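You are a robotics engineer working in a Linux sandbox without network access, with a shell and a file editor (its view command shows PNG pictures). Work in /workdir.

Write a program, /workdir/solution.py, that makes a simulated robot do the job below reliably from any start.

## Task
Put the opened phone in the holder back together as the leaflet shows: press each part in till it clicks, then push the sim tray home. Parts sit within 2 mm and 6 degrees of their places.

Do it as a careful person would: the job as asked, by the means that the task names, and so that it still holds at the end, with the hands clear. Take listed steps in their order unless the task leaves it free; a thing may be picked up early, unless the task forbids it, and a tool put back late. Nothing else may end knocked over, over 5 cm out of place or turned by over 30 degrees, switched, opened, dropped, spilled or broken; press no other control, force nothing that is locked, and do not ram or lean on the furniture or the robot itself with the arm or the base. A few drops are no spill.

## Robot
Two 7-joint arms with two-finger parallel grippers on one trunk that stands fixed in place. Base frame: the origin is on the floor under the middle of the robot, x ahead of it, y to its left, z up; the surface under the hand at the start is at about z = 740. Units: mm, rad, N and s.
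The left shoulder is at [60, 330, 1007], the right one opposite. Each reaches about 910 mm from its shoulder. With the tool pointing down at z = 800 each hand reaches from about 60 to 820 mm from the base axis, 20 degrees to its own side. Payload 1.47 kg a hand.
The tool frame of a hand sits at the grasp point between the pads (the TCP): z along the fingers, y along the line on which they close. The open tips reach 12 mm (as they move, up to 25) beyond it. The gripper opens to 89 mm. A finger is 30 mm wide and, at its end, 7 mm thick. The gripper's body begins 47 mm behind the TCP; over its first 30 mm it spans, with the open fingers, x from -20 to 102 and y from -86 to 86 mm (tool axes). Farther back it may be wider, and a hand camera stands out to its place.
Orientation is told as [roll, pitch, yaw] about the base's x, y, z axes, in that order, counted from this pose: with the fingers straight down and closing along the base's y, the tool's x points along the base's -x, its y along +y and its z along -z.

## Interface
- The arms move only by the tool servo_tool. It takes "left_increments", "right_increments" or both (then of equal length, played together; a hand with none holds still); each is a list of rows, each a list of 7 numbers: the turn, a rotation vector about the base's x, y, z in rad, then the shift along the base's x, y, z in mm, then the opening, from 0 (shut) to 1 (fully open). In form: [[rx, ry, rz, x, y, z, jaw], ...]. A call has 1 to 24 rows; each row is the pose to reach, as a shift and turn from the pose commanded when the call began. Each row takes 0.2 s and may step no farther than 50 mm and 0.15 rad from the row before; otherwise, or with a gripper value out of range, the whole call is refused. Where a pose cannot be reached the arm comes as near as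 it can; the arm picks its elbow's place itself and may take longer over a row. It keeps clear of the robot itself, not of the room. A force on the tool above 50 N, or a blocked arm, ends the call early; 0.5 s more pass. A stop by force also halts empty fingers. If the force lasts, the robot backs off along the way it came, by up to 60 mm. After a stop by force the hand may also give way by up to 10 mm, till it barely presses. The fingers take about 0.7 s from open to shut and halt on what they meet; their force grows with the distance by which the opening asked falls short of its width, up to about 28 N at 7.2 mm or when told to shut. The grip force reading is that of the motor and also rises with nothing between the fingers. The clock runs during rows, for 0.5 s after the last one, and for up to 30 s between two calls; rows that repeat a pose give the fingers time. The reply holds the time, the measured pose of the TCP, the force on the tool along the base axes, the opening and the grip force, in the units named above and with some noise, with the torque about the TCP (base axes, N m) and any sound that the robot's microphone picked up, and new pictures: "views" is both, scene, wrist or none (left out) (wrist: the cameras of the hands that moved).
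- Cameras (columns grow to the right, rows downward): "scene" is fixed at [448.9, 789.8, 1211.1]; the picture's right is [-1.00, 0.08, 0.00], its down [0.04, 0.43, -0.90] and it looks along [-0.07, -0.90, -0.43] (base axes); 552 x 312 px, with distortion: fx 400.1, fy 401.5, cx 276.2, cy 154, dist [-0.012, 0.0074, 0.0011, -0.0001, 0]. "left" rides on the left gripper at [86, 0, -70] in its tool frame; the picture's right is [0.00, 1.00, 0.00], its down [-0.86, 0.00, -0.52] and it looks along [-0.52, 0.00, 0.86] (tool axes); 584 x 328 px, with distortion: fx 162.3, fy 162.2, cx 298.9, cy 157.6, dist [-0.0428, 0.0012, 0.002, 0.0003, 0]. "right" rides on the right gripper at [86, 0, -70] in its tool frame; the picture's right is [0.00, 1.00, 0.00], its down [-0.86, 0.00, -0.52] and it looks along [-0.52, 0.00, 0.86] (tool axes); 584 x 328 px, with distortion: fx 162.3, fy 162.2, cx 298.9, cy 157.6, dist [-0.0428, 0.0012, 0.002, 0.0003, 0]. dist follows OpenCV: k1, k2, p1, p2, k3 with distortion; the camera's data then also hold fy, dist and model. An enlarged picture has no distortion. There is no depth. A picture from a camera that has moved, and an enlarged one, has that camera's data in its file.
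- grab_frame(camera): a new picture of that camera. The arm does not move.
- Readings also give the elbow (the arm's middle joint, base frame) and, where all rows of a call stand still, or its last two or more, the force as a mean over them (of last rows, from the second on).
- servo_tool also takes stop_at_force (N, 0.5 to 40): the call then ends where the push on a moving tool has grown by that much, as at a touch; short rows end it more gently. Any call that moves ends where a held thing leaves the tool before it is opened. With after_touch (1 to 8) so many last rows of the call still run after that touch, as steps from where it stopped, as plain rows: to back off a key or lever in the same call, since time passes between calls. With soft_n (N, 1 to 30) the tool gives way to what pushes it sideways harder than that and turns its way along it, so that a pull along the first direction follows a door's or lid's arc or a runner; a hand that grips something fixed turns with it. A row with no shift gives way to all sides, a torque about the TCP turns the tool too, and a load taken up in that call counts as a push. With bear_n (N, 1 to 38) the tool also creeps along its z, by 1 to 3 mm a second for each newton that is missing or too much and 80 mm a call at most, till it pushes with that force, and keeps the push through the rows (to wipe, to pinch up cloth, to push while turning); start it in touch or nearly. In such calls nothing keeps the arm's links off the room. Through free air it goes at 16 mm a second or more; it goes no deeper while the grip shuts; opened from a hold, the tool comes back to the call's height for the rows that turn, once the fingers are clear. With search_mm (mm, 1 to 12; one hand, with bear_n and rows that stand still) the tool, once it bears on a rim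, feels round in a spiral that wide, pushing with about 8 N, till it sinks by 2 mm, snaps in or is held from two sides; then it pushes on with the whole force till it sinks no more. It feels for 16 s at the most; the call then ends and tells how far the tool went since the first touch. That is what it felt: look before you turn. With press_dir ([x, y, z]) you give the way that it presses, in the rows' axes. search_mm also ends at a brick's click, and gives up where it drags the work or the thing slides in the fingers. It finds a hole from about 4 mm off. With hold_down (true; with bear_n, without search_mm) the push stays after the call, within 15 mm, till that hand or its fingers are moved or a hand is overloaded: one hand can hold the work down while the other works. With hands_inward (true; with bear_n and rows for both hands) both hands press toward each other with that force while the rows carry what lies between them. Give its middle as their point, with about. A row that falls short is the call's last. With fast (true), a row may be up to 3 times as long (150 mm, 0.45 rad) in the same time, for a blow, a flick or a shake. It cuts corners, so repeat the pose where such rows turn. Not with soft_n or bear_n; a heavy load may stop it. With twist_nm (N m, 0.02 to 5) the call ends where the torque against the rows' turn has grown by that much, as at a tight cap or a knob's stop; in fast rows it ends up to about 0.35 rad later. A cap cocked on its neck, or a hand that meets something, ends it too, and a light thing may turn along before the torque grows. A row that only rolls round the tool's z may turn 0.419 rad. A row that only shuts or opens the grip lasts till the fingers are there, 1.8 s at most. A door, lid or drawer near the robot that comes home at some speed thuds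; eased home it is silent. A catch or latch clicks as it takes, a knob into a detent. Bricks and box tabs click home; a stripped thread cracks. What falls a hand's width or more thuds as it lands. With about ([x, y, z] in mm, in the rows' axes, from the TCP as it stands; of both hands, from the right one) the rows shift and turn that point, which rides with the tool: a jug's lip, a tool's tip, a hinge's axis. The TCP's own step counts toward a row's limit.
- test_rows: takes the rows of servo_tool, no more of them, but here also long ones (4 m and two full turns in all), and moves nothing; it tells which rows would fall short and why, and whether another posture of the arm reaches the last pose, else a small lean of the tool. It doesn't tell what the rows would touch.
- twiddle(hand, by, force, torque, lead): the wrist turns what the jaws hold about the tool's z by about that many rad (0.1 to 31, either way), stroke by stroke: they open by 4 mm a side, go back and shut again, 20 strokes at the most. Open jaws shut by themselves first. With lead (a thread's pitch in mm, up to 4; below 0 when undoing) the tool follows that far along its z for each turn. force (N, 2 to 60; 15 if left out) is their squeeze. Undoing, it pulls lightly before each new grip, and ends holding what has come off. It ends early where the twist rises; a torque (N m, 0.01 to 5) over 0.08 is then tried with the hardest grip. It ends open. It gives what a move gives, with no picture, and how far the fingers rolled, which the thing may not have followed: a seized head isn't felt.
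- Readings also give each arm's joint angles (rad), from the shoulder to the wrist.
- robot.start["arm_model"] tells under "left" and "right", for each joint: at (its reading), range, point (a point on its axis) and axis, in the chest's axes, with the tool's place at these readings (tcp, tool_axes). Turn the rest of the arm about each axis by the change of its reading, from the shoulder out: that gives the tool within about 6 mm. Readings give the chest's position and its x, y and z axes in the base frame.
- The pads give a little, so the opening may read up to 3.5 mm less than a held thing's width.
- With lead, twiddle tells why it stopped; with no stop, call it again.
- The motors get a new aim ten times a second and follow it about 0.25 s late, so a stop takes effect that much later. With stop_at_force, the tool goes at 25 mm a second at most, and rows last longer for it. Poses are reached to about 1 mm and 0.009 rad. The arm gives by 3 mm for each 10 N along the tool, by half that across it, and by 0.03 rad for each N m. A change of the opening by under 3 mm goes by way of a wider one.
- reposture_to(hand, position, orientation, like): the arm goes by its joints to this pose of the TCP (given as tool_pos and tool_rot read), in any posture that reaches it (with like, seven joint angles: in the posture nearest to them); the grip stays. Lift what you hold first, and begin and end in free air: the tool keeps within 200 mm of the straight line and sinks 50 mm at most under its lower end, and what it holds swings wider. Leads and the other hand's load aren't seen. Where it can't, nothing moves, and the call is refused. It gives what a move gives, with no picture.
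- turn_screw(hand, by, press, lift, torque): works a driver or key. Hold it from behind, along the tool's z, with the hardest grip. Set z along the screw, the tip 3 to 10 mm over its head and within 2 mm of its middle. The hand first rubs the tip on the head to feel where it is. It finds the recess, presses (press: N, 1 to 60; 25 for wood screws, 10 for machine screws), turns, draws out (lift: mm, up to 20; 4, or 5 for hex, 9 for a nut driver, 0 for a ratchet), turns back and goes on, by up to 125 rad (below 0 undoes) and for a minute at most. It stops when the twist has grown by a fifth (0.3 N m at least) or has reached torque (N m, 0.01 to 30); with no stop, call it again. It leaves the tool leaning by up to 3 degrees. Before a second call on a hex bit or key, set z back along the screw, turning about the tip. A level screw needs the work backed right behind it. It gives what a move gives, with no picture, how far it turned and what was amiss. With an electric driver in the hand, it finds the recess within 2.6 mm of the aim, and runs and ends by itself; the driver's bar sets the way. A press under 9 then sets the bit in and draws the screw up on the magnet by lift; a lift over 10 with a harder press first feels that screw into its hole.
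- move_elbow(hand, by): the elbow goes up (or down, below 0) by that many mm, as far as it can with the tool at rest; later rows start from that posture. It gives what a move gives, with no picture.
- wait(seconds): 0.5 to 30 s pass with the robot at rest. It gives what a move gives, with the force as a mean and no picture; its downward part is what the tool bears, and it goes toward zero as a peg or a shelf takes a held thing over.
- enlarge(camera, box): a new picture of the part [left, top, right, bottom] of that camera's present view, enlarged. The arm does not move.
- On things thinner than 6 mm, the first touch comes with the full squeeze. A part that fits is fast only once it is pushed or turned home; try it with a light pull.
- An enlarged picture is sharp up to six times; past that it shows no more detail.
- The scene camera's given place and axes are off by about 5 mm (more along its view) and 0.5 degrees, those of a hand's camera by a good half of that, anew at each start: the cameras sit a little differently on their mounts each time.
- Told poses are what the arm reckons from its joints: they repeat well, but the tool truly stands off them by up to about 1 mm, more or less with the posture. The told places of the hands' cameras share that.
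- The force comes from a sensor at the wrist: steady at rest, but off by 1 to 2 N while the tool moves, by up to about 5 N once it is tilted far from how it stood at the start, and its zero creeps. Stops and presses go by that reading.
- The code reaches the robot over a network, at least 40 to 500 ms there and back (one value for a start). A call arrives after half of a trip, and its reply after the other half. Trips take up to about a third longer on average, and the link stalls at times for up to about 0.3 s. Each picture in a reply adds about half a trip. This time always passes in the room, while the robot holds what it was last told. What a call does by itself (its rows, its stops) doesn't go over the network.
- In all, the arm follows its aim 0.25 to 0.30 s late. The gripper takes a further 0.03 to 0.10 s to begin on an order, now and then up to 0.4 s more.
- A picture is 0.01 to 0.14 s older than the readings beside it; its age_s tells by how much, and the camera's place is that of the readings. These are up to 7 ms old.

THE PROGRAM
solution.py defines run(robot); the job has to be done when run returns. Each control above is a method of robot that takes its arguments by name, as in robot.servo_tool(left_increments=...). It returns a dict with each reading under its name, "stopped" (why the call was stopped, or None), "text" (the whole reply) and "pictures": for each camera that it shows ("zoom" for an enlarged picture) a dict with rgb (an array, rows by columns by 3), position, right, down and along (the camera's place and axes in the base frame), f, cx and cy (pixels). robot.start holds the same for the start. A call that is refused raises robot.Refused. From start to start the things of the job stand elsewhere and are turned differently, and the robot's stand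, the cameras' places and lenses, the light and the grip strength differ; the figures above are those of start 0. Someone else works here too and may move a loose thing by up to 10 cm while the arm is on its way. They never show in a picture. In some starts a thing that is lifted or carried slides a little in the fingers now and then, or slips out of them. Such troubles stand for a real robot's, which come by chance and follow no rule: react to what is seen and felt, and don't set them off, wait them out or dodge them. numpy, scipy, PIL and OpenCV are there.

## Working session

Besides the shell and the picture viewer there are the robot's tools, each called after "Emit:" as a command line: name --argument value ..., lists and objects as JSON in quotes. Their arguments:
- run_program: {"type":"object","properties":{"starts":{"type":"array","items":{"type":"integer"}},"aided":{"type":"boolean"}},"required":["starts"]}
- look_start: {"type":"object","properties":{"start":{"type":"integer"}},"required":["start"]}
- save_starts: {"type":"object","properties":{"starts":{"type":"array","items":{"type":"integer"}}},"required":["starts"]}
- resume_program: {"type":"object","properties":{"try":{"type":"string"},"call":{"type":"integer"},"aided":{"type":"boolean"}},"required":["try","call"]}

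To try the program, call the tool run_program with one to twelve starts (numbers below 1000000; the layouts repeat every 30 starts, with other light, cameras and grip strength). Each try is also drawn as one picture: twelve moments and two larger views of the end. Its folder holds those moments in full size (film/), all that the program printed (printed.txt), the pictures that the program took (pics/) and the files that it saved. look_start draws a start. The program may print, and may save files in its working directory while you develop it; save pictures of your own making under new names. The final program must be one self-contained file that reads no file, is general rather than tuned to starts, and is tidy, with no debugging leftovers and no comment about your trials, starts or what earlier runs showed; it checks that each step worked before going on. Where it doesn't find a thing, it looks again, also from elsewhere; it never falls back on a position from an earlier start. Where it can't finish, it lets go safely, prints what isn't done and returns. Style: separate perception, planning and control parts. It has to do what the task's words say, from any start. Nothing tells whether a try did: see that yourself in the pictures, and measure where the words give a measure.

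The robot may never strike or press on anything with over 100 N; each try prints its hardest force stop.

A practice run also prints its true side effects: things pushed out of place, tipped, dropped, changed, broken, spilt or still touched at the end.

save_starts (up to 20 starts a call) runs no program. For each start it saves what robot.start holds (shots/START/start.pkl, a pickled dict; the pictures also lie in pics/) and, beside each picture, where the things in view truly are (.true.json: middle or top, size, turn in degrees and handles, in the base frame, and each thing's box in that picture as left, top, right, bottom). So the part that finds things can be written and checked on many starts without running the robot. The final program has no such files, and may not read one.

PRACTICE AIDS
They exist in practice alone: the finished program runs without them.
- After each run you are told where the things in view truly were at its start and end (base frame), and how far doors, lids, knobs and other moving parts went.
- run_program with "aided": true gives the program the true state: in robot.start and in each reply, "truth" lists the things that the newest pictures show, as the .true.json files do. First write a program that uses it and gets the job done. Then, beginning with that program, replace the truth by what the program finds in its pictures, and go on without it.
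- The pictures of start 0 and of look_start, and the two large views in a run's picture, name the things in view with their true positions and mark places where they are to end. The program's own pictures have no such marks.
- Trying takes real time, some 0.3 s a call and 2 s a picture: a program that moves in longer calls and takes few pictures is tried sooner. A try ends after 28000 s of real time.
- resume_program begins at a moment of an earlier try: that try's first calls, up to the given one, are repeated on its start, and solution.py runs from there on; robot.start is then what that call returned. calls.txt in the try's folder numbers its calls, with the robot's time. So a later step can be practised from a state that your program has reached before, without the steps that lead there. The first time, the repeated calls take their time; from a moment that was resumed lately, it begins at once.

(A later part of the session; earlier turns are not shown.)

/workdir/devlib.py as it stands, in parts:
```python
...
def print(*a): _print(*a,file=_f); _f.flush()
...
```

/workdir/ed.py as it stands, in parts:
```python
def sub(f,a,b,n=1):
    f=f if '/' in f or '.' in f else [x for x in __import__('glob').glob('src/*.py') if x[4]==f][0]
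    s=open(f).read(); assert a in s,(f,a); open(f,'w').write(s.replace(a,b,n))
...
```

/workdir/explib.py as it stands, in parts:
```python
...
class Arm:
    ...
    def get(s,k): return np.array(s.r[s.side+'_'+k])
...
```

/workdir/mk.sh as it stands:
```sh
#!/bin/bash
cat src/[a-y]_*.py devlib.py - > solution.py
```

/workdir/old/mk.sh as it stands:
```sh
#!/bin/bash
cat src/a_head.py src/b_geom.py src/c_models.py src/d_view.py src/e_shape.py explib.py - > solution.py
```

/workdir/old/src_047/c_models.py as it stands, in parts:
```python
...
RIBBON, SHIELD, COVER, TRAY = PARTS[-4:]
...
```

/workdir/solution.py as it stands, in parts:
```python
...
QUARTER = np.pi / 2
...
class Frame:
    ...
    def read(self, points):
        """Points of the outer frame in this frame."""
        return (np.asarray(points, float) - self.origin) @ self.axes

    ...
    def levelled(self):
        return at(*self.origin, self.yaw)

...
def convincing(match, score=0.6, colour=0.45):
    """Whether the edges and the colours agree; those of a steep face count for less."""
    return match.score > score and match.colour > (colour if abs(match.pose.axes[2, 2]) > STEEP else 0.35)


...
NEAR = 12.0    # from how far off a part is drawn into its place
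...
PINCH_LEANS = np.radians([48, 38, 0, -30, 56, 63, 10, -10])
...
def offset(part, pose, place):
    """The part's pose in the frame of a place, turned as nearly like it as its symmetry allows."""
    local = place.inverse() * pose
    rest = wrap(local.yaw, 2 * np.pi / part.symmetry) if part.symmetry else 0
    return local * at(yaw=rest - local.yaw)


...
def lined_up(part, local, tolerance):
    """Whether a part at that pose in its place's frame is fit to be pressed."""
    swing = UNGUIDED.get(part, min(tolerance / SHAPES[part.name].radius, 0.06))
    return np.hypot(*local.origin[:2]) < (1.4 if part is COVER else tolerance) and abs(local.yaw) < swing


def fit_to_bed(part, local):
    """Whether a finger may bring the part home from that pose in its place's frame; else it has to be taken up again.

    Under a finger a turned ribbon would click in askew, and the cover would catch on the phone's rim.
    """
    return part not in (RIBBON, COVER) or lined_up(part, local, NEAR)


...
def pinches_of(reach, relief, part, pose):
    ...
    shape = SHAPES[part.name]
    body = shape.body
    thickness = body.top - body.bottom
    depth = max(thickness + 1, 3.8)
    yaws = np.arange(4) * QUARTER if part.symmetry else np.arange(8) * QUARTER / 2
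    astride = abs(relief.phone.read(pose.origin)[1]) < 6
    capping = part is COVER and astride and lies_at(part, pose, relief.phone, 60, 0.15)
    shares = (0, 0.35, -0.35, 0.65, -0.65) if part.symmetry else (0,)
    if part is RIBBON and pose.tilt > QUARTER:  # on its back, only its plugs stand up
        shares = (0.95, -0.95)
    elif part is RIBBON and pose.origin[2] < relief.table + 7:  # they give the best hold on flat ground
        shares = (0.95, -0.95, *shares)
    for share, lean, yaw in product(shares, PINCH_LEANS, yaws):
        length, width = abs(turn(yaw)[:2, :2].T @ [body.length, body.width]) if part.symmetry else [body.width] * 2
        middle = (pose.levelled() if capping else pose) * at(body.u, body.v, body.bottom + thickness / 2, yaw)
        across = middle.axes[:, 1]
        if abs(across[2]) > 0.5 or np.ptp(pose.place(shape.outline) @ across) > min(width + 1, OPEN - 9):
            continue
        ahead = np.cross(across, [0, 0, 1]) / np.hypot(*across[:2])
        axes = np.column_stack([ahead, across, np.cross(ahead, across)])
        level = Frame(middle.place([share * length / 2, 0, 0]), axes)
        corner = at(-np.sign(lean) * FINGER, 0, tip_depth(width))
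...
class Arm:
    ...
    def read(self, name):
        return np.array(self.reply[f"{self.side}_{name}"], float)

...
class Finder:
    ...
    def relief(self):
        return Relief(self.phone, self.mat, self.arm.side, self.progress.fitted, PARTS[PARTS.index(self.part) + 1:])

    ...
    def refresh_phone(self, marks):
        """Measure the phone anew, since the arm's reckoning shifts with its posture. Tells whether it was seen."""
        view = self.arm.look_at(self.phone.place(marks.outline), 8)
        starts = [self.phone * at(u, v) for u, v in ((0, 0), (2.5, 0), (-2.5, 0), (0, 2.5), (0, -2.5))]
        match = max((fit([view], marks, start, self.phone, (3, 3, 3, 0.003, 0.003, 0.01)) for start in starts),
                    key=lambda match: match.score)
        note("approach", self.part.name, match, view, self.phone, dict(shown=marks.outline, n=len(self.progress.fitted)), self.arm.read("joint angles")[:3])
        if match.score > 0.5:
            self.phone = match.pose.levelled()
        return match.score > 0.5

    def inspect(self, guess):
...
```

```bash
cd /workdir; cat src/e*; cat src/f*
```

```text
STEEP = 0.6  # the cosine of the tilt from which a face counts as steep


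def tint(colours):
    """Colours without their brightness; dark ones count as nearly grey."""
    colours = np.asarray(colours, float)
    return (colours + 12) / (colours.sum(-1, keepdims=True) + 36)


def slab_at(slabs, points):
    """The uppermost slab at each point, or -1."""
    found = np.full(points.shape[:-1], -1)
    for i, s in enumerate(slabs):
        over = np.maximum(abs(points - [s.u, s.v]) - (np.array([s.length, s.width]) / 2 - s.corner), 0)
        found[np.hypot(over[..., 0], over[..., 1]) <= s.corner] = i
    return found


class Shape:
    """What a thing looks like: slabs with rounded corners, listed from the lowest up, and points along their edges."""

    def __init__(self, slabs):
        self.slabs = [Slab(*s) for s in slabs]
        self.body, self.plain = self.slabs[0], False
        colours = np.array([s.colour for s in self.slabs], float)
        tables = []
        for i, slab in enumerate(self.slabs):
            points, normals = self.rim(slab, np.clip((slab.length + slab.width) / 30, 0.5, 2.5))
            inner, outer = (slab_at(self.slabs, points + side * normals) for side in (-0.2, 0.2))
            contrast = (colours[outer] - colours[i]) * (outer >= 0)[:, None]
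            keep = (inner == i) & (outer < i) & ((outer < 0) | contrast.any(1))
            heights = np.tile([slab.bottom, slab.top], (len(points), 1))
            tables.append(np.column_stack([points, normals, heights, contrast])[keep])
        self.points, self.normals, self.heights, contrast = np.split(np.vstack(tables), [2, 4, 6], axis=1)
        self.contrast = contrast / np.maximum(np.linalg.norm(contrast, axis=1, keepdims=True), 1)
        self.radius, self.half = np.hypot(*self.points.T).max(), abs(self.points).max(0)
        spots = np.mgrid[-1:1:31j, -1:1:31j].reshape(2, -1).T * (self.half - 0.5)
        owner = slab_at(self.slabs, spots)
        self.spots = np.column_stack([spots, [self.slabs[i].top for i in owner]])[owner >= 0]
        self.tints = tint(colours[owner[owner >= 0]])

    @staticmethod
    def rim(slab, spacing):
        """Points along a slab's outline and the outward normals there; sharp corners are left out."""
        half = np.array([slab.length, slab.width]) / 2 - slab.corner
        points, normals = [], []
        for quarter in range(4):
            normal = np.round(turn(quarter * QUARTER)[:2, 0])
            along = np.array([-normal[1], normal[0]])
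            reach = abs(along) @ half
            count = int(round(2 * reach / spacing))
            for t in (np.arange(count) + 0.5) / max(count, 1) * 2 - 1:
                points.append(normal * (half + slab.corner) + along * t * max(reach - 0.2, 0))
                normals.append(normal)
            count = int(round(slab.corner * QUARTER / spacing)) if slab.corner > 0.9 else 0
            for angle in (quarter + (np.arange(count) + 0.5) / max(count, 1)) * QUARTER:
                normals.append(turn(angle)[:2, 0])
                points.append((normal + along) * half + slab.corner * normals[-1])
        return np.array(points) + [slab.u, slab.v], np.array(normals)

    @property
    def outline(self):
        return np.column_stack([self.points, self.heights[:, 1]])

    def only(self, test):
        """The shape cut down to the points that pass a test."""
        shape, keep = copy.copy(self), test(self.outline)
        shape.spots, shape.tints = self.spots[test(self.spots)], self.tints[test(self.spots)]
        shape.points, shape.normals = self.points[keep], self.normals[keep]
        shape.heights, shape.contrast = self.heights[keep], self.contrast[keep]
        return shape

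    def underside(self):
        """The shape seen from below, in its frame turned over about u. That face is plain, so its whole rim counts."""
        lowest = [s for s in self.slabs if s.bottom == self.body.bottom]
        back = Shape([s._replace(v=-s.v, bottom=-s.top, top=-s.bottom) for s in lowest])
        back.points, back.normals = np.tile(back.points, (2, 1)), np.tile(back.normals, (2, 1))
        back.contrast = np.tile(back.contrast, (2, 1))
        back.heights, back.plain = np.vstack([back.heights, back.heights[:, [1, 1]]]), True
        return back

    def edges(self, eye):
        """The edge points as seen from a point of the shape's frame: a slab's foot toward the eye, else its top."""
        facing = ((eye[:2] - self.points) * self.normals).sum(1) > 0
        return np.column_stack([self.points, np.where(facing, *self.heights.T)])

    def likeness(self, view, pose):
        """The share of the shape's top that has its colours in the picture.

        A steep face gets little light. A plain back may also be dark grey, and where it is steep it mirrors the ground.
        """
        pixels, steep = view.project(pose.place(self.spots)), abs(pose.axes[2, 2]) < STEEP
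        colours, shown = view.sample(pixels[None])[0], view.inside(pixels)
        alike = np.linalg.norm(tint(colours) - self.tints, axis=1) < (0.18 if steep else 0.1)
        dark = (np.linalg.norm(tint(colours) - tint(BLACK), axis=1) < 0.06) & (colours.mean(1) < 95)
        return (alike | (dark | steep) & self.plain)[shown].sum() / max(shown.sum(), 1)


class Trace:
    """The edges of a picture that lie within `reach` pixels of where a shape at a pose has its own."""

    def __init__(self, view, shape, pose, reach):
        points = shape.edges(pose.read(view.camera.origin))
        normals = np.column_stack([shape.normals, np.zeros(len(points))])
        pixels = view.project(pose.place(points))
        along = view.project(pose.place(points + 0.1 * np.cross([0, 0, 1], normals))) - pixels
        along /= np.maximum(np.linalg.norm(along, axis=1, keepdims=True), 1e-9)
        across = np.stack([-along[:, 1], along[:, 0]], 1)
        across *= np.sign(((view.project(pose.place(points + 0.1 * normals)) - pixels) * across).sum(1, keepdims=True))
        steps = np.arange(-reach - 1, reach + 1.01, 0.5)
        lines = pixels[:, None] + steps[:, None] * across[:, None]
        profile = np.mean([view.sample(lines + side * along[:, None]) for side in (-1.2, 0, 1.2)], axis=0)
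        change, steps = profile[:, 2:] - profile[:, :-2], steps[1:-1]
        strength = np.where(shape.contrast.any(1)[:, None], (change * shape.contrast[:, None]).sum(2),
                            np.linalg.norm(change, axis=2))
        middle = strength[:, 1:-1]
        peak = (middle >= strength[:, :-2]) & (middle > strength[:, 2:]) & (middle > 3)
        merit = np.sqrt(abs(middle)) * peak * np.exp(-0.5 * (steps[1:-1] / reach) ** 2)
        rows, edge = np.arange(len(pixels)), merit.argmax(1) + 1
        before, top, after = (strength[rows, edge + k] for k in (-1, 0, 1))
        offset = steps[edge] + np.clip((before - after) / np.minimum(before - 2 * top + after, -1e-6), -2, 2) / 4
        shown = view.inside(pixels, 3)
        found = shown & peak.any(1)
        self.view, self.points, self.across = view, points[found], across[found]
        self.pixels = (pixels + offset[:, None] * across)[found]
        self.expected = max(shown.sum(), len(points) / 3)

    def errors(self, pose, camera=None):
        return ((self.view.project(pose.place(self.points), camera) - self.pixels) * self.across).sum(1)


Match = namedtuple("Match", "pose score colour")


def fit(views, shape, start, prior, freedom, reaches=(8, 5, 3, 3)):
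    """Lay the shape's edges on those of the pictures, from the pose `start`.

    The pose is held to `prior` by the six spreads in `freedom`. The match tells the shares of edges and of colours
    that agree, in the picture where they are least.
    """
    def errors(step):
        pose = prior.nudged(step)
        return np.concatenate([trace.errors(pose) for trace in traces])

    step, freedom = prior.step_to(start), np.array(freedom, float)
    for reach in reaches:
        traces = [Trace(view, shape, prior.nudged(step), reach) for view in views]
        for _ in range(3):
            now = errors(step)
            slopes = np.stack([errors(step + d) - now for d in np.eye(6) * 1e-4], 1) * 1e4
            weights = 150 / traces[0].expected / (1 + (now / (reach / 5)) ** 2)
            step -= np.linalg.solve(slopes.T * weights @ slopes + np.diag(freedom ** -2),
                                    slopes.T * weights @ now + step / freedom ** 2)
    pose = prior.nudged(step)
    return Match(pose, min((abs(trace.errors(pose)) < 1).sum() / trace.expected for trace in traces),
                 min(shape.likeness(view, pose) for view in views))


def best(matches):
    return max(matches, key=lambda match: match.score + match.colour / 2)


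def convincing(match, score=0.6, colour=0.45):
    """Whether the edges and the colours agree; those of a steep face count for less."""
    return match.score > score and match.colour > (colour if abs(match.pose.axes[2, 2]) > STEEP else 0.35)


def search(view, shape, guess, radius, swing, count):
    """The likeliest poses of the shape within `radius` and `swing` of the guess, by how the edges run."""
    cell = max(shape.radius / 32, radius / 300, 0.3, 0.7 / view.scale(guess.origin))
    half, span = int(shape.radius / cell + 5 / cell) + 2, int(radius / cell) + 1
    level = shape.heights.mean()
    image, shown = view.plan(guess * at(z=level), span + half, cell)
    image = np.sqrt(np.maximum(image, 0))
    dx, dy = (cv2.Sobel(image, cv2.CV_32F, *order) / 8 for order in ((1, 0), (0, 1)))
    xx, xy, yy = (dx * dx).sum(2), (dx * dy).sum(2), (dy * dy).sum(2)
    grain = np.stack([xx - yy, 2 * xy], -1) * (shown / (xx + yy + 0.1))[..., None].astype(np.float32)
    yaws = np.linspace(-swing, swing, 2 * int(np.ceil(swing * shape.radius / cell / 2.2)) + 1)
    scores = []
    for yaw in yaws:
        eye = (guess * at(yaw=yaw)).read(view.camera.origin)
        points = shape.edges(eye)
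        points += (points - eye) * ((level - points[:, 2]) / (points[:, 2] - eye[2]))[:, None]
        column, row = np.clip(np.round((points @ turn(yaw).T)[:, :2] / cell).astype(int), -half, half).T + half
        angle = 2 * (np.arctan2(shape.normals[:, 1], shape.normals[:, 0]) + yaw)
        pattern = np.zeros((2 * half + 1, 2 * half + 1, 2), np.float32)
        np.add.at(pattern, (row, column), np.stack([np.cos(angle), np.sin(angle)], 1))
        scores.append(cv2.matchTemplate(grain, cv2.GaussianBlur(pattern, (0, 0), 0.7), cv2.TM_CCORR))
    scores, poses = np.array(scores), []
    for _ in range(count):
        index, row, column = np.unravel_index(scores.argmax(), scores.shape)
        poses.append(guess * at((column - span) * cell, (row - span) * cell, 0, yaws[index]))
        scores[abs(wrap(yaws - yaws[index])) < 0.5, max(row - 4, 0):row + 5, max(column - 4, 0):column + 5] = -np.inf
    return poses


SHAPES = {name: Shape(slabs) for name, slabs in LOOKS.items()}
LENSES = SHAPES["cover"].only(lambda points: points[:, 2] > 4)
OVER = at(roll=np.pi)

LYING = (20, 20, 0.02, 1e-3, 1e-3, 0.5)  # spreads of a pose: flat, at a known height
FLAT = (5, 5, 5, 1e-3, 1e-3, 0.3)        # flat, at any height
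LOOSE = (5, 5, 5, 0.3, 0.3, 0.3)         # lying anyhow
TILTS = (0.5, 0.95, 1.45)


def side_shown(view, shape, pose):
    """The side of a shape at a pose that the camera sees, and that side's frame in the shape's."""
    return (shape, at()) if pose.read(view.camera.origin)[2] > 0 else (shape.underside(), OVER)


def locate(view, shape, guess, radius, swing, freedom=LYING, count=3):
    """The best match of a shape within `radius` and `swing` of the guess."""
    shape, side = side_shown(view, shape, guess)
    guess, near = guess * side, swing < 1 and radius < 20
    match = best(fit([view], shape, start, guess if near else start, freedom)
                 for start in search(view, shape, guess, radius, swing, count))
    return match._replace(pose=match.pose * side)


def locate_held(view, shape, guess, across):
    """The match of a shape held at about that pose, by pads that close along a direction of its frame.

    Its size tells little about its distance, so it is taken to have slid only where that fits clearly better.
    """
    def attempt(*spreads):
        return best(fit([view], shape, start, guess, (*spreads, 0.1, 0.1, 0.02)) for start in starts)

    starts = [guess.nudged([0, 0, 0, *roll * np.cross(across, [0, 0, 1])]) for roll in (0, 0.12, -0.12)]
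    starts += search(view, shape, guess, 5, 0, 3)
    pinched = abs(across[:2])
    firm, sunk, loose = attempt(*1.5 - pinched, 0.25), attempt(*0.15 + pinched / 4, 3), attempt(*6 - 4 * pinched, 3)
    match = sunk if sunk.score > firm.score + 0.08 and sunk.pose.origin[2] < guess.origin[2] - 1 else firm
    return loose if match.score < 0.6 and loose.score > match.score + 0.08 else match


def blots(view, earlier, shape, plane, radius, wanted):
    """The wanted points of a plane where something of the shape's colours has turned up since an earlier picture, or,
    with no such picture, stands out from its surroundings."""
    image, shown = view.plan(plane, radius, 1.0)
    rows, columns = np.mgrid[-radius:radius + 1, -radius:radius + 1]
    shown &= wanted(plane.place(np.stack([columns, rows, 0 * rows], -1)))
    size = int(np.clip(min(shape.body.length, shape.body.width), 7, 30))
    if earlier:
        ground, known = earlier.plan(plane, radius, 1.0)
        shown &= known
        exposure = np.median((image / np.maximum(ground, 1))[shown & (image.max(2) < 225)], axis=0)
        ground = np.minimum(ground * exposure, image.max((0, 1)))
    else:
        ground = cv2.medianBlur(np.clip(image, 0, 255).astype(np.uint8), 4 * size + 1).astype(np.float32)
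    now, ground, near = np.sqrt(abs(image)), np.sqrt(abs(ground)), np.ones((3, 3))
    change = np.maximum(np.maximum(now - cv2.dilate(ground, near), cv2.erode(ground, near) - now), 0)
    alike = np.min([np.linalg.norm(tint(image) - tint(s.colour), axis=2) for s in shape.slabs], axis=0) < 0.08
    sharp, was_sharp = (np.linalg.norm(cv2.morphologyEx(plan, cv2.MORPH_GRADIENT, near), axis=2)
                        for plan in (now, ground))
    outlined = cv2.dilate(sharp - cv2.dilate(was_sharp, near), np.ones((size, size))) > 1  # shadows have soft edges
    merit = np.minimum(np.linalg.norm(change, axis=2), 1.5) * alike * outlined * shown
    merit = cv2.GaussianBlur(merit, (0, 0), size / 3)
    while merit.max() > 0.22:
        labels = cv2.connectedComponents((merit > merit.max() / 2).astype(np.uint8))[1]
        blot = labels == labels.flat[merit.argmax()]
        note("blot", merit.max(), plane.place([columns[blot].mean(), rows[blot].mean(), 0]))
        yield plane.place([columns[blot].mean(), rows[blot].mean(), 0])
        merit[cv2.dilate(blot.astype(np.uint8), np.ones((2 * size, 2 * size))) > 0] = 0


def has_changed(views, points):
    """Whether two pictures differ at most of these points, or do not show them."""
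    pixels = [view.project(points) for view in views]
    before, after = (np.sqrt(abs(view.sample(where[None])[0]) / np.median(view.image))
                     for view, where in zip(views, pixels))
    return not views[0].inside(pixels[0]).all() or np.median(np.linalg.norm(after - before, axis=1)) > 0.075


def refit(views, shape, starts, reaches):
    """The best match from any of these poses: a flat one, unless a tilted one is clearly better."""
    flat = best(fit(views, shape, start.levelled(), start.levelled(), FLAT, reaches) for start in starts)
    loose = best(fit(views, shape, start, start, LOOSE, reaches) for start in (flat.pose, *starts))
    return loose if loose.score > flat.score + 0.06 else flat


def crossing(views, first, second):
    """The second of two poses, each seen in one picture, moved to where the two lines of sight meet."""
    eyes = [view.camera.origin for view in views]
    rays = np.column_stack([first.origin - eyes[0], eyes[1] - second.origin])
    return Frame(eyes[1] - np.linalg.lstsq(rays, eyes[1] - eyes[0], rcond=None)[0][1] * rays[:, 1], second.axes)


def agreement(first, second):
    """The match half way between two good ones that are nearly the same, else None."""
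    step = first.pose.step_to(second.pose)
    alike = np.linalg.norm(step[:3]) < 3 and np.linalg.norm(step[3:]) < 0.08
    good = convincing(first, 0.85, 0.62) and convincing(second, 0.85, 0.62)
    return first._replace(pose=first.pose.nudged(step / 2)) if alike and good else None


def recognise(view, shape, point):
    """The best match of a shape that lies anyhow near a point."""
    radius, sight = 8 + 0.5 * shape.radius, (view.camera.origin - point) / np.linalg.norm(view.camera.origin - point)
    flat = refit([view], shape, search(view, shape, at(*point), radius, np.pi, 3), (8, 5, 3, 3))
    if flat.score > 0.85:
        return flat
    planes = [at(*point, yaw, tilt) for tilt in TILTS
              for yaw in np.linspace(0, 2 * np.pi, 1 + int(14 * np.sin(tilt)), False)]
    starts = [start for plane in planes if plane.axes[:, 2] @ sight > 0.3
              for start in search(view, shape, plane, radius, np.pi, 2)]
    tilted = best(fit([view], shape, start, start, LOOSE, (14, 8, 4)) for start in starts)
    tilted = fit([view], shape, tilted.pose, tilted.pose, LOOSE)
    return tilted if tilted.score > flat.score + 0.06 else flat


def tray_overhang(view, phone):
    """How far the sim tray stands out of the phone, over the dark foot of the holder."""
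    count, cell = 72, 0.25
    plan, _ = view.plan(phone * at(TRAY.seat.origin[0], -SIDE - 10, 0.7, np.pi), count, cell)
    green, aside = plan[..., 1], abs(np.arange(-count, count + 1)) * cell
    tray, beside = aside < 6, (aside > 10) & (aside < 14)
    dark = np.median(green[count - 20:count + 20, beside])
    extent = np.cumprod(green > 0.65 * dark + 0.35 * np.median(green[:12]), axis=0).sum(0) * cell
    return np.median(extent[tray]) - np.median(extent[beside])


def phone_with(parts):
    """The marks by which the phone is known while these parts are in it."""
    slabs = list(LOOKS["battery bed"])
    for part in (part for part in parts if part is not RIBBON):
        u, v, z = part.seat.origin
        foot = PHONE_BACK if part is COVER else None
        for s in SHAPES[part.name].slabs:
            slabs.append(s._replace(u=s.u + u, v=s.v + v, bottom=foot or max(s.bottom + z, WALL), top=s.top + z))
            foot = None
    return Shape(slabs)


def unhidden(points, eye, gap, held, half):
    """Which points the eye sees past the fingers and a held thing of that half size, all in the hand's frame."""
    def meet(plane):
        lens, ends = plane.read(eye), plane.read(points)
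        return (lens + (ends - lens) * (lens[2] / np.maximum(lens[2] - ends[:, 2:], 1)))[:, :2]

    x, y = meet(at(z=-tip_depth(gap))).T
    behind_fingers = (x > -18) & (abs(y) < gap / 2 + 20 + 0.5 * x)
    behind_thing = np.all(abs(meet(held)) < np.add(half, 5), axis=1)
    return (x > -102) & (x < 70) & (abs(y) < 150 + x / 2) & ~behind_fingers & ~behind_thing


def white_of(view):
    """The colour of the table in a picture, scaled to a mean of one."""
    plan, shown = view.plan(at(*view.camera.origin[:2], TABLE).shifted([120, 0, 0]), 60, 5)
    colours = plan[shown]
    pale = colours[colours.min(1) >= np.percentile(colours.min(1), 60)]
    white = np.median(pale, axis=0)
    return white / white.mean()


def calibrate(views, phone, floor):
    """The camera's mount and the phone's pose, from views of the battery bed at several yaws and its felt height."""
    bed, count = SHAPES["battery bed"], len(views)
    traces = [Trace(view, bed, locate(view, bed, phone, 16, 0.06, (9, 9, 9, .02, .02, .1)).pose, 3)
              for view in views]

    def errors(x):
        mount, pose, slips = x[:6], at(x[6], x[7], floor, x[8]), x[9:].reshape(count, 3)
        seen = [t.errors(pose, t.view.told.nudged(mount).shifted(slip)) for t, slip in zip(traces, slips)]
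        return np.concatenate([*seen, slips.ravel() / 0.15, mount[:3] / 8, mount[3:] / 0.005])

    x = np.concatenate([np.zeros(6), phone.origin[:2], [phone.yaw], np.zeros(3 * count)])
    x = least_squares(errors, x, x_scale="jac", loss="soft_l1").x
    result = least_squares(errors, x, x_scale="jac", loss="cauchy")
    x = result.x
    return x[:6], at(x[6], x[7], floor, x[8]), np.mean(abs(result.fun) < 1)
```

```bash
cd /workdir; cat src/a* src/b* src/d* src/h*; ls runs | tail -30; grep -h approach runs/057*523*/notes.txt 2>/dev/null | head -5
```

```text
"""Refit the opened phone: find each part, set it in its place, press it till it clicks, push the sim tray home.

Units are mm, rad and N. The phone, the mats and the parts each have a frame of their own: u points to the phone's top
end, v to its left and z up, from the phone's floor or from the thing's underside. A hand's frame sits at its TCP, with
z up when the fingers point down, y along their closing line, and the camera on the -x side.
"""
import copy
from collections import namedtuple
from contextlib import suppress
from itertools import islice, product, takewhile

import cv2
import numpy as np
from scipy.optimize import least_squares
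from scipy.spatial.transform import Rotation


# ---------------------------------------------------------------------------------------------------------------------
# Geometry
# ---------------------------------------------------------------------------------------------------------------------

QUARTER = np.pi / 2


def wrap(angle, period=2 * np.pi):
    return (angle + period / 2) % period - period / 2


def turn(yaw):
    c, s = np.cos(yaw), np.sin(yaw)
    return np.array([[c, -s, 0], [s, c, 0], [0, 0, 1]])


class Frame:
    """A rigid pose. `a * b` is the pose b, given in the frame a."""

    def __init__(self, origin, axes):
        self.origin, self.axes = np.array(origin, float), np.array(axes, float)

    def __mul__(self, inner):
        return Frame(self.place(inner.origin), self.axes @ inner.axes)

    def inverse(self):
        return Frame(-self.origin @ self.axes, self.axes.T)

    def place(self, points):
        """Points of this frame in the outer frame."""
        return np.asarray(points, float) @ self.axes.T + self.origin

    def read(self, points):
        """Points of the outer frame in this frame."""
        return (np.asarray(points, float) - self.origin) @ self.axes

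    def shifted(self, shift):
        return Frame(self.origin + shift, self.axes)

    def raised(self, height):
        return self.shifted([0, 0, height])

    def nudged(self, step):
        """Shifted by step[:3] and turned by the rotation vector step[3:], both in its own axes."""
        return self * Frame(step[:3], cv2.Rodrigues(np.array(step[3:], float))[0])

    def step_to(self, other):
        """The step by which `nudged` leads to the other pose."""
        return np.append(self.read(other.origin), Rotation.from_matrix(self.axes.T @ other.axes).as_rotvec())

    def levelled(self):
        return at(*self.origin, self.yaw)

    @property
    def yaw(self):
        return np.arctan2(self.axes[1, 0] - self.axes[0, 1], self.axes[0, 0] + self.axes[1, 1])

    @property
    def tilt(self):
        return np.arccos(np.clip(self.axes[2, 2], -1, 1))


def at(x=0.0, y=0.0, z=0.0, yaw=0.0, pitch=0.0, roll=0.0):
    return Frame([x, y, z], Rotation.from_euler("xyz", [roll, pitch, yaw]).as_matrix())


# ---------------------------------------------------------------------------------------------------------------------
# Perception: pictures, shapes and how to match them
# ---------------------------------------------------------------------------------------------------------------------

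class View:
    """A picture and its camera, whose x is the picture's right, y its down and z the way it looks.

    `mount` is the step from the told camera to the true one, `white` the colour that a grey thing has in the picture.
    """

    def __init__(self, picture, mount=np.zeros(6), white=np.ones(3)):
        left, _, right = np.linalg.svd(np.stack([picture[k] for k in ("right", "down", "along")], 1))
        self.told = Frame(picture["position"], left @ right)
        self.camera = self.told.nudged(mount)
        self.focal = np.array([picture["f"], picture.get("fy", picture["f"])], float)
        self.centre = np.array([picture["cx"], picture["cy"]], float)
        self.dist = picture.get("dist")
        self.image = (picture["rgb"] / white).astype(np.float32)
        self.smooth = cv2.GaussianBlur(self.image, (0, 0), 0.8)
        self.size = np.array(self.image.shape[1::-1])

    def project(self, points, camera=None):
        local = (camera or self.camera).read(points)
        depth = np.maximum(local[..., 2], 1e-3)
        x, y = local[..., 0] / depth, local[..., 1] / depth
        if self.dist is not None:
            k1, k2, p1, p2, k3 = self.dist
            r2 = np.minimum(x * x + y * y, 6.0)
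            radial = 1 + r2 * (k1 + r2 * (k2 + r2 * k3))
            x, y = (x * radial + 2 * p1 * x * y + p2 * (r2 + 2 * x * x),
                    y * radial + 2 * p2 * x * y + p1 * (r2 + 2 * y * y))
        return np.stack([x, y], -1) * self.focal + self.centre

    def inside(self, pixels, margin=0):
        return np.all((pixels >= margin) & (pixels <= self.size - 1 - margin), axis=-1)

    def sample(self, pixels, image=None):
        """The colours at a two-dimensional array of pixels."""
        pixels = np.clip(pixels, -10, self.size + 10).astype(np.float32)
        return cv2.remap(self.smooth if image is None else image, pixels[..., 0], pixels[..., 1], cv2.INTER_CUBIC,
                         borderMode=cv2.BORDER_REPLICATE)

    def scale(self, point):
        """Pixels per mm at that point."""
        return self.focal[0] / max(self.camera.read(point)[2], 1.0)

    def plan(self, plane, count, cell):
        """The picture laid flat on a frame's xy plane, `count` cells to each side, and which of the cells it shows."""
        x, y = np.meshgrid(*[np.arange(-count, count + 1) * cell] * 2)
        pixels = self.project(plane.place(np.stack([x, y, 0 * x], -1)))
        image = cv2.GaussianBlur(self.image, (0, 0), max(0.35 * cell * self.scale(plane.origin), 0.3))
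        return self.sample(pixels, image), self.inside(pixels)

    def covers(self, frame, half, points):
        """Which points are seen through a rectangle of that half size in a frame's xy plane."""
        lens, ends = frame.read(self.camera.origin), frame.read(points)
        return np.all(abs(lens[:2] + (ends - lens)[..., :2] * lens[2] / (lens[2] - ends[..., 2:])) < half, axis=-1)

    def slide(self, pose, z):
        """The pose moved along the line of sight to the height z."""
        ray = pose.origin - self.camera.origin
        return pose.shifted(ray * (z - pose.origin[2]) / ray[2])


# ---------------------------------------------------------------------------------------------------------------------
# Control
# ---------------------------------------------------------------------------------------------------------------------

class Progress:
    """What both hands know: roughly where the phone is, what is in it, and how many clicks are still to be heard."""

    def __init__(self):
        self.phone, self.fitted = at(560, 0), []
        self.owed = self.pops = 0

    def hear(self, reply):
        sounds = " ".join(line for line in reply.get("text", "").splitlines() if line.startswith("heard"))
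        if sounds:
            note("   !", sounds)
        self.pops += sounds.count("pop")
        self.owed += sounds.count("pop") - sounds.count("snap") - sounds.count("click")


class Arm:
    """One arm with its gripper and camera."""

    def __init__(self, robot, side, progress):
        self.robot, self.side, self.progress = robot, side, progress
        self.reach = Reach(robot.start, side)
        self.take(robot.start)
        self.aim, self.opening = self.pose, self.gap
        self.lens = View(robot.start["pictures"][side])
        self.eye, self.pictures = self.pose.inverse() * self.lens.told, 1
        self.mount, self.white = np.zeros(6), white_of(self.lens)

    def order(self, control, **arguments):
        try:
            reply = control(**arguments)
        except self.robot.Refused as refusal:
            raise Trouble(f"the robot refused a move ({refusal})")
        self.progress.hear(reply)
        return reply

    def take(self, reply):
        self.reply = reply
        self.pose = at(*self.read("tool_pos"), *self.read("tool_rot")[::-1])

    def read(self, name):
        return np.array(self.reply[f"{self.side}_{name}"], float)

    @property
    def gap(self):
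        return float(self.read("finger_gap"))

    @property
    def grips(self):
        return self.read("grip_force") > 1.5 and self.gap > 3

    @property
    def contorted(self):
        """Whether the shoulder has swung round or the wrist has flipped over."""
        joints = self.read("joint angles")
        return abs(joints[0]) > 2.2 or joints[5] < -1.1

    def holds(self, width):
        return self.grips and -2.5 < self.gap - width < 1.5

    def is_at(self, pose, distance):
        miss = pose.step_to(self.pose)
        return np.linalg.norm(miss[:3]) < distance and np.linalg.norm(miss[3:]) < 0.015 + distance / 150

    def play(self, poses, openings=None, **options):
        """Send poses as the rows of one call. Tells whether something stopped the hand."""
        rows = [[*Rotation.from_matrix(pose.axes @ self.aim.axes.T).as_rotvec().tolist(),
                 *(pose.origin - self.aim.origin).tolist(), float(opening / OPEN)]
                for pose, opening in zip(poses, openings or [self.opening] * len(poses))]
        self.take(self.order(self.robot.servo_tool, **{f"{self.side}_increments": rows}, **options))
        stopped = self.reply["stopped"]
        if stopped and "stop_at_force" not in options or not stopped and not self.is_at(poses[-1], 8):
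            note("   !", stopped, poses[-1].step_to(self.pose), self.gap, self.read("joint angles"))
        self.aim = poses[-1] if not stopped and self.is_at(poses[-1], 8) else self.pose
        if stopped and "left the tool" in stopped:
            raise Slipped("it left the fingers")
        return bool(stopped)

    def unwind(self, *poses):
        """Go by the joints into the plain posture with the elbow up, at the first of these poses to which a way leads."""
        reach = self.reach
        for pose in poses:
            like = [-reach.outward * reach.bearing(pose.origin), 0.4, 0, 1.9, 0, 1, reach.twist(pose) - np.pi]
            with suppress(Trouble):
                self.take(self.order(self.robot.reposture_to, hand=self.side, position=pose.origin.tolist(),
                                     orientation=Rotation.from_matrix(pose.axes).as_euler("xyz").tolist(),
                                     like=[float(angle) for angle in like]))
                self.aim = self.pose
                return

    def path(self, start, goal, pace):
        """Poses from start to goal, at most `pace` mm apart, turning the way that the wrist allows."""
        def numbers(pose):
            lean = Rotation.from_matrix(pose.axes @ turn(-pose.yaw)).as_rotvec()
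            return np.array([*pose.origin, self.reach.yaw(pose), *lean])

        first, last = numbers(start), numbers(goal)
        shift, swing, tilt = (np.linalg.norm(change) for change in np.split(last - first, [3, 4]))
        steps = np.linspace(first, last, int(max(shift / pace, (swing + tilt) / 0.13)) + 2)[1:]
        return [Frame(step[:3], Rotation.from_rotvec(step[4:]).as_matrix() @ turn(step[3])) for step in steps]

    def move(self, *goals, pace=40, opening=None, rest=1, **options):
        """Go through the goals in straight lines, as far as the arm follows. Tells whether something stopped it."""
        if opening is not None:
            self.opening = float(np.clip(opening, 0, OPEN))
        poses = [pose for start, goal in zip((self.aim, *goals), goals) for pose in self.path(start, goal, pace)]
        poses += poses[-1:] * rest
        for rows in np.array_split(poses, (len(poses) - 1) // 22 + 1):
            stopped = self.play(list(rows), **options)
            if self.aim is not rows[-1]:
                break
        return stopped

    def travel(self, goal, floor, load, opening=None):
        """Go up till the hand and the points of its load are above the floor, then across, and down to the goal."""
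        def clear(pose):
            return pose.raised(max(floor - pose.place(points)[:, 2].min(), 0))

        def glide(*goals, **options):
            if self.move(*goals, pace=pace, **options):
                raise Trouble("the hand met something on its way")

        def cross(**options):
            glide(*map(clear, [self.aim, *self.path(self.aim, goal, pace - 1)]), **options)

        points, pace = np.vstack([hand_points(0), *load]), 20 if load else 30
        if opening not in (None, self.opening) and not self.is_at(clear(self.pose), 5):
            glide(clear(self.aim), rest=0)
        cross(opening=opening)
        if not self.is_at(clear(goal), 6) or not load and self.contorted:
            note("* unwinding", self.read("joint angles"), clear(goal).step_to(self.pose))
            glide(clear(self.aim).raised(40))
            self.unwind(clear(goal).raised(40), *(self.reach.upright(clear(end).raised(100).origin, end.yaw)
                                                  for end in (self.pose, goal)))
            cross()
        for _ in range(3):
            if self.is_at(goal, 1):
                return
            if not self.is_at(self.aim, 1):
                self.aim = self.pose
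            glide(goal, **{"stop_at_force": 7} if goal.origin[2] < clear(goal).origin[2] - 12 else {})
        if not self.is_at(goal, 3):
            raise Trouble("the arm does not get there")

    def ease_fingers(self, opening):
        """Move the fingers slowly: shut at speed, they tip a thin part over."""
        openings = [*np.linspace(self.opening, opening, 13)[1:], opening, opening]
        self.opening = opening
        self.play([self.aim] * len(openings), openings)

    def feel(self, shift, force=2.0, pace=0.8):
        """Creep by the shift till the push has grown by the force. Tells whether it did."""
        return self.move(self.aim.shifted(shift), pace=pace, rest=0, stop_at_force=force)

    def settle(self, goal, tolerance, hop=(0, 0, 3)):
        """The arm lands with some scatter: hop off and land again till it is within the tolerances of the goal."""
        aim = goal
        for _ in range(8):
            miss = self.pose.origin - goal.origin
            if np.all(abs(miss) <= tolerance):
                break
            aim = aim.shifted(-0.3 * miss)
            if self.move(aim.shifted(hop), aim, pace=4, stop_at_force=4):
                break

    def view(self, picture):
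        """The camera's told place is steadier than the hand's, so each picture also tells where the hand is."""
        view = View(picture, self.mount, self.white)
        self.pictures += 1
        self.eye = self.eye.nudged(self.eye.step_to(self.pose.inverse() * view.told) / self.pictures)
        self.pose = view.told * self.eye.inverse()
        return view

    def look_around(self):
        return self.view(self.order(self.robot.grab_frame, camera=self.side)["pictures"][self.side])

    def look(self, pose, radius):
        """An enlarged picture of what lies within the radius of a pose."""
        return self.look_at(pose.place([radius * turn(angle)[:, 0] for angle in np.arange(8) * np.pi / 4]))

    def look_at(self, points, margin=0):
        """An enlarged picture of some points."""
        pixels = self.lens.project(points, (self.pose * self.eye).nudged(self.mount))
        size = self.lens.size * np.clip(((np.ptp(pixels, axis=0) + 2 * margin) / self.lens.size).max(), 1 / 6, 1)
        corner = np.clip((pixels.min(0) + pixels.max(0) - size) / 2, 0, self.lens.size - size)
        box = [*corner.tolist(), *(corner + size).tolist()]
        return self.view(self.order(self.robot.enlarge, camera=self.side, box=box)["pictures"]["zoom"])
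056_start515
056_start516
056_start517
056_start518
056_start519
056_start520
056_start521
056_start522
057_start523
057_start524
057_start525
057_start526
057_start527
057_start528
057_start529
057_start530
057_start531
057_start532
057_start533
057_start534
058_start535
058_start536
058_start537
058_start538
058_start539
058_start540
058_start541
058_start542
058_start543
058_start544
approach main board [ 0.3 -0.2 -0.   0.   0.   0. ] s1.00 c1.00 [0.27 0.88 0.28] #3
approach main board [-0.2 -0.2  0.   0.   0.  -0. ] s1.00 c1.00 [0.11 0.9  0.56] #5
approach large camera [ 0.9  0.1  0.7 -0.  -0.2 -0.2] s0.73 c0.94 [0.05 0.92 0.54] #10
approach large camera [-0.4  0.2 -0.1 -0.  -0.1  0.2] s0.73 c0.95 [0.05 0.9  0.54] #12
approach small camera [-0.3 -0.1  0.5 -0.1 -0.2  0. ] s0.68 c0.94 [0.03 0.86 0.55] #17
```

```bash
cd /workdir; cat > ap.py <<'E'
import re,glob,sys,numpy as np
rows=[]
for f in sorted(glob.glob('runs/05[2-8]_*/notes.txt')):
    for l in open(f):
        m=re.match(r'approach (.*?) \[(.*?)\] s([\d.]+) c([\d.]+)',l)
        if m:
            v=np.array(m[2].split(),float); rows.append((f.split('/')[1],m[1],v,float(m[3]),float(m[4])))
print(len(rows))
for r in rows:
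    if np.linalg.norm(r[2][:3])>1.7 or r[4]<0.8 or r[3]<=0.5: print(r[0],r[1],r[2],r[3],r[4])
E
python ap.py | awk 'NR==1 || 1' | head -120
```

```text
1092
052_start453 main board [-0.9 -0.6 -1.5 -0.   0.   0. ] 1.0 1.0
052_start455 shield [-0.2  1.7  0.4 -0.  -0.   0.1] 0.8 0.89
052_start455 shield [ 0.5 -1.7 -1.   0.  -0.1 -0. ] 0.68 0.93
052_start459 loudspeaker [ 0.5  0.  -0.5  0.   0.  -0.3] 0.63 0.75
052_start459 battery [-0.3  1.4 -1.3 -0.  -0.  -0.7] 0.5 0.84
052_start462 battery [-2.3 -0.8  0.2 -0.1 -0.   0.3] 0.45 0.85
052_start462 battery [ 0.2 -0.   1.  -0.  -0.  -0.3] 0.44 0.76
052_start462 battery [-4.2 -0.1  1.3  0.   0.2 -0.2] 0.81 0.87
052_start462 battery [ 0.1 -0.1  2.1 -0.1  0.   0.5] 0.64 0.94
052_start462 ribbon [-3.9 -0.4  0.  -0.  -0.   0.1] 0.87 0.93
052_start462 ribbon [ 0.4  0.1  3.1 -0.   0.1  0.1] 0.74 0.98
052_start462 shield [-0.6  0.2 -2.1  0.   0.1 -0.2] 0.71 0.92
052_start462 cover [ 0.3  0.2  2.5 -0.   0.3 -0. ] 0.66 0.82
052_start462 sim tray [-0.3 -1.2 -2.8  0.1  0.3  0.4] 0.93 0.95
052_start473 shield [ 0.8  1.5 -0.3 -0.   0.  -0.1] 0.74 0.85
052_start477 battery [-2.9 -0.4  0.6 -0.   0.2 -0.3] 0.72 0.96
052_start477 battery [ 2.3 -1.1  0.2  0.  -0.  -0.8] 0.18 0.52
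052_start477 battery [ 2.4 -1.5  0.6  0.  -0.1 -1.1] 0.24 0.53
052_start477 ribbon [-2.3  1.2 -0.3  0.   0.  -0.2] 0.28 0.7
052_start477 ribbon [-1.5  1.  -1.3 -0.   0.  -0.2] 0.39 0.78
052_start477 ribbon [-1.6  0.6 -1.9 -0.  -0.  -0.7] 0.42 0.83
052_start477 ribbon [-1.5 -0.1 -2.5 -0.  -0.  -0.7] 0.45 0.83
052_start477 ribbon [-1.3 -1.  -2.9 -0.  -0.  -0.4] 0.45 0.84
052_start477 ribbon [-0.4 -3.4  1.9  0.  -0.  -1. ] 0.29 0.88
052_start477 ribbon [-2.2  1.6 -1.7 -0.  -0.   0.9] 0.29 0.89
052_start477 ribbon [-0.7 -3.5  2.2 -0.  -0.  -0.9] 0.3 0.88
052_start477 ribbon [ 0.7  0.9 -3.2 -0.   0.   0.4] 0.29 0.89
052_start477 shield [-2.1  2.   1.1  0.   0.1 -1.2] 0.69 0.81
052_start477 shield [-1.1 -1.1 -1.  -0.   0.1  0.8] 0.73 0.84
055_start494 battery [-0.5 -1.3  3.  -0.   0.   0.5] 0.33 0.67
055_start496 shield [-2.9  1.9 -1.2 -0.1  0.   0.1] 0.76 0.83
055_start496 shield [ 1.9 -1.1  0.6  0.  -0.1  0. ] 0.78 0.87
055_start499 battery [-0.   0.2  0.4  0.   0.   0.2] 0.49 0.9
055_start499 battery [-0.4  0.3  2.  -0.   0.1  0.4] 0.45 0.81
055_start502 shield [-0.4 -1.  -0.   0.1 -0.  -0. ] 0.74 0.75
055_start509 main board [-0.4 -3.6  1.8 -0.1  0.   0.2] 0.94 1.0
055_start509 main board [ 0.   4.6  1.5 -0.  -0.  -0.1] 0.14 1.0
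055_start509 main board [-0.  -1.2  0.2 -0.  -0.  -0.2] 0.21 1.0
055_start509 main board [-0.  -0.4  0.1 -0.  -0.  -0.1] 0.16 1.0
055_start509 main board [ 0.   0.2 -0.1  0.  -0.  -0.2] 0.13 1.0
055_start509 main board [ 0.   0.4 -0.3  0.  -0.  -0.2] 0.12 1.0
055_start509 main board [ 0.   2.2 -1.6  0.  -0.  -0. ] 0.12 1.0
055_start509 main board [ 0.   1.  -0.1  0.  -0.  -0.5] 0.12 1.0
055_start509 main board [-0.   2.5  8.   0.  -0.   0.1] 0.2 1.0
055_start509 main board [-0.   2.4  7.9  0.  -0.   0.1] 0.2 1.0
055_start509 main board [ 0.  2.  8.  0. -0. -0.] 0.19 1.0
057_start526 ribbon [ 0.  -0.2 -0.2 -0.   0.   0. ] 0.68 0.73
058_start535 shield [ 1.3  0.8 -1.5  0.  -0.   0.6] 0.72 0.89
058_start538 shield [ 0.4 -0.4 -1.7  0.  -0.1 -0.6] 0.68 0.88
058_start539 battery [ 0.1  0.2  0.4 -0.  -0.1 -0.4] 0.7 0.71
058_start539 shield [-1.   0.2 -1.6  0.  -0.1  0.2] 0.78 0.79
058_start540 battery [ 0.  -1.3  0.7  0.  -0.  -1.2] 0.58 0.69
058_start540 battery [-0.   0.3 -0.4 -0.  -0.1 -0.2] 0.74 0.67
058_start542 battery [-0.   0.4  0.3 -0.  -0.1  0.5] 0.69 0.77
058_start542 ribbon [ 1.9  0.  -0.5  0.   0.1 -0.2] 0.64 0.91
058_start543 battery [-0.1 -0.3  0.4  0.  -0.1 -0.2] 0.68 0.79
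058_start543 shield [-0.5  0.7 -1.8 -0.1 -0.1  0.3] 0.75 0.81
058_start544 battery [-0.8  1.   2.7  0.  -0.  -0.8] 0.63 0.79
058_start544 battery [-1.8 -0.2  6.3  0.  -0.   0.1] 0.66 0.56
058_start544 battery [-0.1 -0.1  1.   0.   0.   0. ] 0.63 0.52
058_start544 battery [-0.1  0.1 -0.3  0.  -0.   0. ] 0.62 0.52
058_start544 battery [ 0.2 -0.1  0.   0.  -0.   0. ] 0.6 0.54
058_start544 battery [-0.4 -0.1  0.4  0.  -0.  -0. ] 0.63 0.54
058_start544 battery [ 0.  -0.1 -0.   0.  -0.   0.1] 0.63 0.54
058_start544 battery [-0.   0.1  0.3  0.  -0.  -0. ] 0.62 0.5
058_start544 battery [ 0.2 -0.  -0.2  0.   0.  -0. ] 0.62 0.48
058_start544 ribbon [ 3.6 -1.  -4.2  0.   0.  -0.6] 0.37 0.93
058_start544 ribbon [-1.3 -2.4  4.6 -0.   0.   0.1] 0.37 0.94
058_start544 ribbon [ 3.5 -0.7 -3.8  0.   0.  -0.5] 0.35 0.95
058_start544 ribbon [ 2.8 -0.7 -4.2  0.   0.  -0.6] 0.38 0.96
058_start544 ribbon [ 0.3 -1.3 -0.7  0.   0.  -0.9] 0.41 0.96
058_start544 ribbon [ 0.4 -1.2 -0.8  0.   0.  -0.8] 0.39 0.96
058_start544 ribbon [-1.2 -0.8 -4.6  0.   0.  -0.7] 0.33 0.96
058_start544 ribbon [-1.3 -2.4  4.6  0.   0.  -0. ] 0.37 0.96
058_start544 ribbon [ 0.9 -1.  -2.2 -0.   0.  -0.7] 0.36 0.97
058_start544 ribbon [ 2.8 -0.7 -4.2  0.   0.  -0.7] 0.37 0.97
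058_start544 ribbon [ 2.7 -0.8 -4.   0.   0.  -0.7] 0.37 0.98
058_start544 ribbon [ 0.7 -1.1 -1.3  0.   0.  -0.8] 0.38 0.98
058_start544 ribbon [-1.5 -2.5  4.9 -0.   0.  -0.1] 0.36 0.96
058_start544 ribbon [ 2.8 -0.8 -4.3  0.   0.  -0.6] 0.36 0.96
058_start544 ribbon [ 0.4 -0.8 -4.  -0.   0.  -0.5] 0.38 0.98
058_start544 ribbon [ 1.  -0.9 -2.7 -0.   0.  -0.6] 0.38 0.96
058_start544 ribbon [-0.7 -2.6  1.2  0.  -0.   0.1] 0.33 0.94
058_start544 ribbon [-3.6 -0.2  0.9  0.  -0.   0.2] 0.38 0.94
058_start544 ribbon [ 2.7 -0.7 -4.1  0.   0.  -0.6] 0.38 0.96
058_start544 ribbon [ 2.5 -0.6 -3.5  0.   0.  -0.7] 0.37 0.96
058_start544 ribbon [ 2.6 -0.8 -3.7  0.   0.  -0.7] 0.37 0.97
058_start544 ribbon [ 0.3 -1.4 -0.5  0.   0.  -0.9] 0.35 0.96
058_start544 ribbon [-0.6  2.9  1.5  0.   0.   0.2] 0.3 0.93
058_start544 ribbon [-3.5 -0.1  0.7  0.   0.   0.3] 0.37 0.94
058_start544 ribbon [-1.2  0.1 -3.3 -0.  -0.   0.1] 0.32 0.96
058_start544 ribbon [-1.1 -0.9 -4.7  0.   0.  -0.7] 0.35 0.97
058_start544 ribbon [ 1.7 -1.1  0.4  0.   0.  -0.6] 0.36 0.96
058_start544 ribbon [ 0.3 -1.3 -0.9  0.   0.  -0.8] 0.43 0.96
058_start544 ribbon [ 2.6 -1.4 -0.5 -0.   0.  -0.8] 0.36 0.93
058_start544 ribbon [ 2.7 -0.6 -4.3  0.   0.  -0.6] 0.37 0.98
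058_start544 ribbon [ 0.5 -0.7 -4.1 -0.   0.  -0.5] 0.35 0.96
058_start544 ribbon [ 1.1 -1.  -3.6 -0.  -0.  -0.7] 0.38 0.96
058_start544 ribbon [ 3.6 -0.8 -4.2  0.   0.  -0.6] 0.35 0.96
058_start544 ribbon [ 2.8 -0.6 -4.3  0.   0.  -0.6] 0.37 0.97
058_start544 ribbon [ 2.7 -0.9 -4.2  0.   0.  -0.7] 0.38 0.96
058_start544 ribbon [ 0.4 -0.7 -4.3 -0.   0.  -0.4] 0.36 0.95
058_start544 ribbon [ 2.8 -0.9 -4.4  0.   0.  -0.7] 0.36 0.97
058_start544 ribbon [ 2.7 -0.8 -4.2  0.   0.  -0.5] 0.4 0.97
058_start544 ribbon [ 1.  -0.6 -2.5 -0.  -0.  -0.3] 0.38 0.98
058_start544 ribbon [-1.5 -2.5  5.1 -0.   0.  -0.1] 0.36 0.96
058_start544 ribbon [-1.3 -2.4  4.6  0.   0.   0. ] 0.35 0.94
058_start544 ribbon [ 2.8 -1.  -4.2  0.   0.  -0.6] 0.39 0.98
058_start544 shield [-0.  -0.7  0.6  0.   0.  -0.1] 0.27 0.57
058_start544 shield [ 1.7  1.   1.2 -0.   0.1  0.1] 0.3 0.62
058_start544 shield [ 1.8 -0.6  1.2 -0.   0.1 -0.2] 0.28 0.61
058_start544 shield [ 0.9 -3.7  1.4  0.   0.  -0.6] 0.36 0.78
058_start544 shield [-0.2  3.4 -3.5  0.   0.   0.7] 0.31 0.75
058_start544 shield [-0.1  3.  -2.7  0.  -0.   0.4] 0.28 0.76
```

```bash
cd /workdir; cp -r src old/src_058; cat ed.py; python - <<'E'
from ed import *
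sub('i','''        if match.score > 0.5:
            self.phone = match.pose.levelled()
        return match.score > 0.5
''','''        near = np.linalg.norm(match.pose.origin - self.phone.origin) < 2
        seen = convincing(match, 0.5, 0.6) if near else convincing(match, 0.65, 0.8)
        if seen:
            self.phone = match.pose.levelled()
        return seen
''')
sub('g','''def fit_to_bed(part, local):
''','''def bridges(local):
    """Whether the ribbon, at that pose in its place's frame, stands on its plugs, with its middle off the battery."""
    return abs(local.origin[0]) < 2.8 and abs(local.origin[1]) < NEAR


def fit_to_bed(part, local):
''')
sub('g','''    return part not in (RIBBON, COVER) or lined_up(part, local, NEAR)
''','''    return part not in (RIBBON, COVER) or lined_up(part, local, NEAR) and (part is COVER or bridges(local))
''')
sub('g','''    if part is RIBBON and pose.tilt > QUARTER:  # on its back, only its plugs stand up
        shares = (0.95, -0.95)
    elif part is RIBBON and pose.origin[2] < relief.table + 7:  # they give the best hold on flat ground
        shares = (0.95, -0.95, *shares)
    for share, lean, yaw in product(shares, PINCH_LEANS, yaws):
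''','''    holds = list(product(shares, PINCH_LEANS))
    if part is RIBBON and (pose.tilt > QUARTER or not bridges(offset(part, pose, relief.phone * part.seat))):
        plugs = [(share, lean) for lean in PINCH_LEANS for share in (0.95, -0.95)]  # the best hold on flat ground
        holds = plugs if pose.tilt > QUARTER else plugs[:4] + holds
    for (share, lean), yaw in product(holds, yaws):
''')
E
cat > tail_m.py <<'E'
import random
class Misses(dict):
    def pop(s,k,d): return s[k].pop(0) if s.get(k) else d
MISS=Misses()
_run4=run
def run(robot):
    rnd=random.Random(int(robot.start['pictures']['left']['rgb'].astype(int).sum()))
    MISS['ribbon']=[(round(rnd.choice([-1,1])*rnd.uniform(lo,hi),1),round(rnd.uniform(-v,v),1),0,round(rnd.uniform(-a,a),2)) for lo,hi,v,a in ((3,8,3,.08),(4,11,8,.15))]
    print('MISS',MISS); _run4(robot)
E
(cat tail_t.py tail_m.py; echo "LIMIT=1500") | ./mk.sh; python -c "import ast;ast.parse(open('solution.py').read())"; tail -3 solution.py
```

```text
def sub(f,a,b,n=1):
    f=f if '/' in f or '.' in f else [x for x in __import__('glob').glob('src/*.py') if x[4]==f][0]
    s=open(f).read(); assert a in s,(f,a); open(f,'w').write(s.replace(a,b,n))
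def cut(f,a,b,new):
    f=[x for x in __import__('glob').glob('src/*.py') if x[4]==f][0]; s=open(f).read()
    i=s.index(a); j=s.index(b,i) if b else len(s)
    open(f,'w').write(s[:i]+new+s[j:])
    MISS['ribbon']=[(round(rnd.choice([-1,1])*rnd.uniform(lo,hi),1),round(rnd.uniform(-v,v),1),0,round(rnd.uniform(-a,a),2)) for lo,hi,v,a in ((3,8,3,.08),(4,11,8,.15))]
    print('MISS',MISS); _run4(robot)
LIMIT=1500
```

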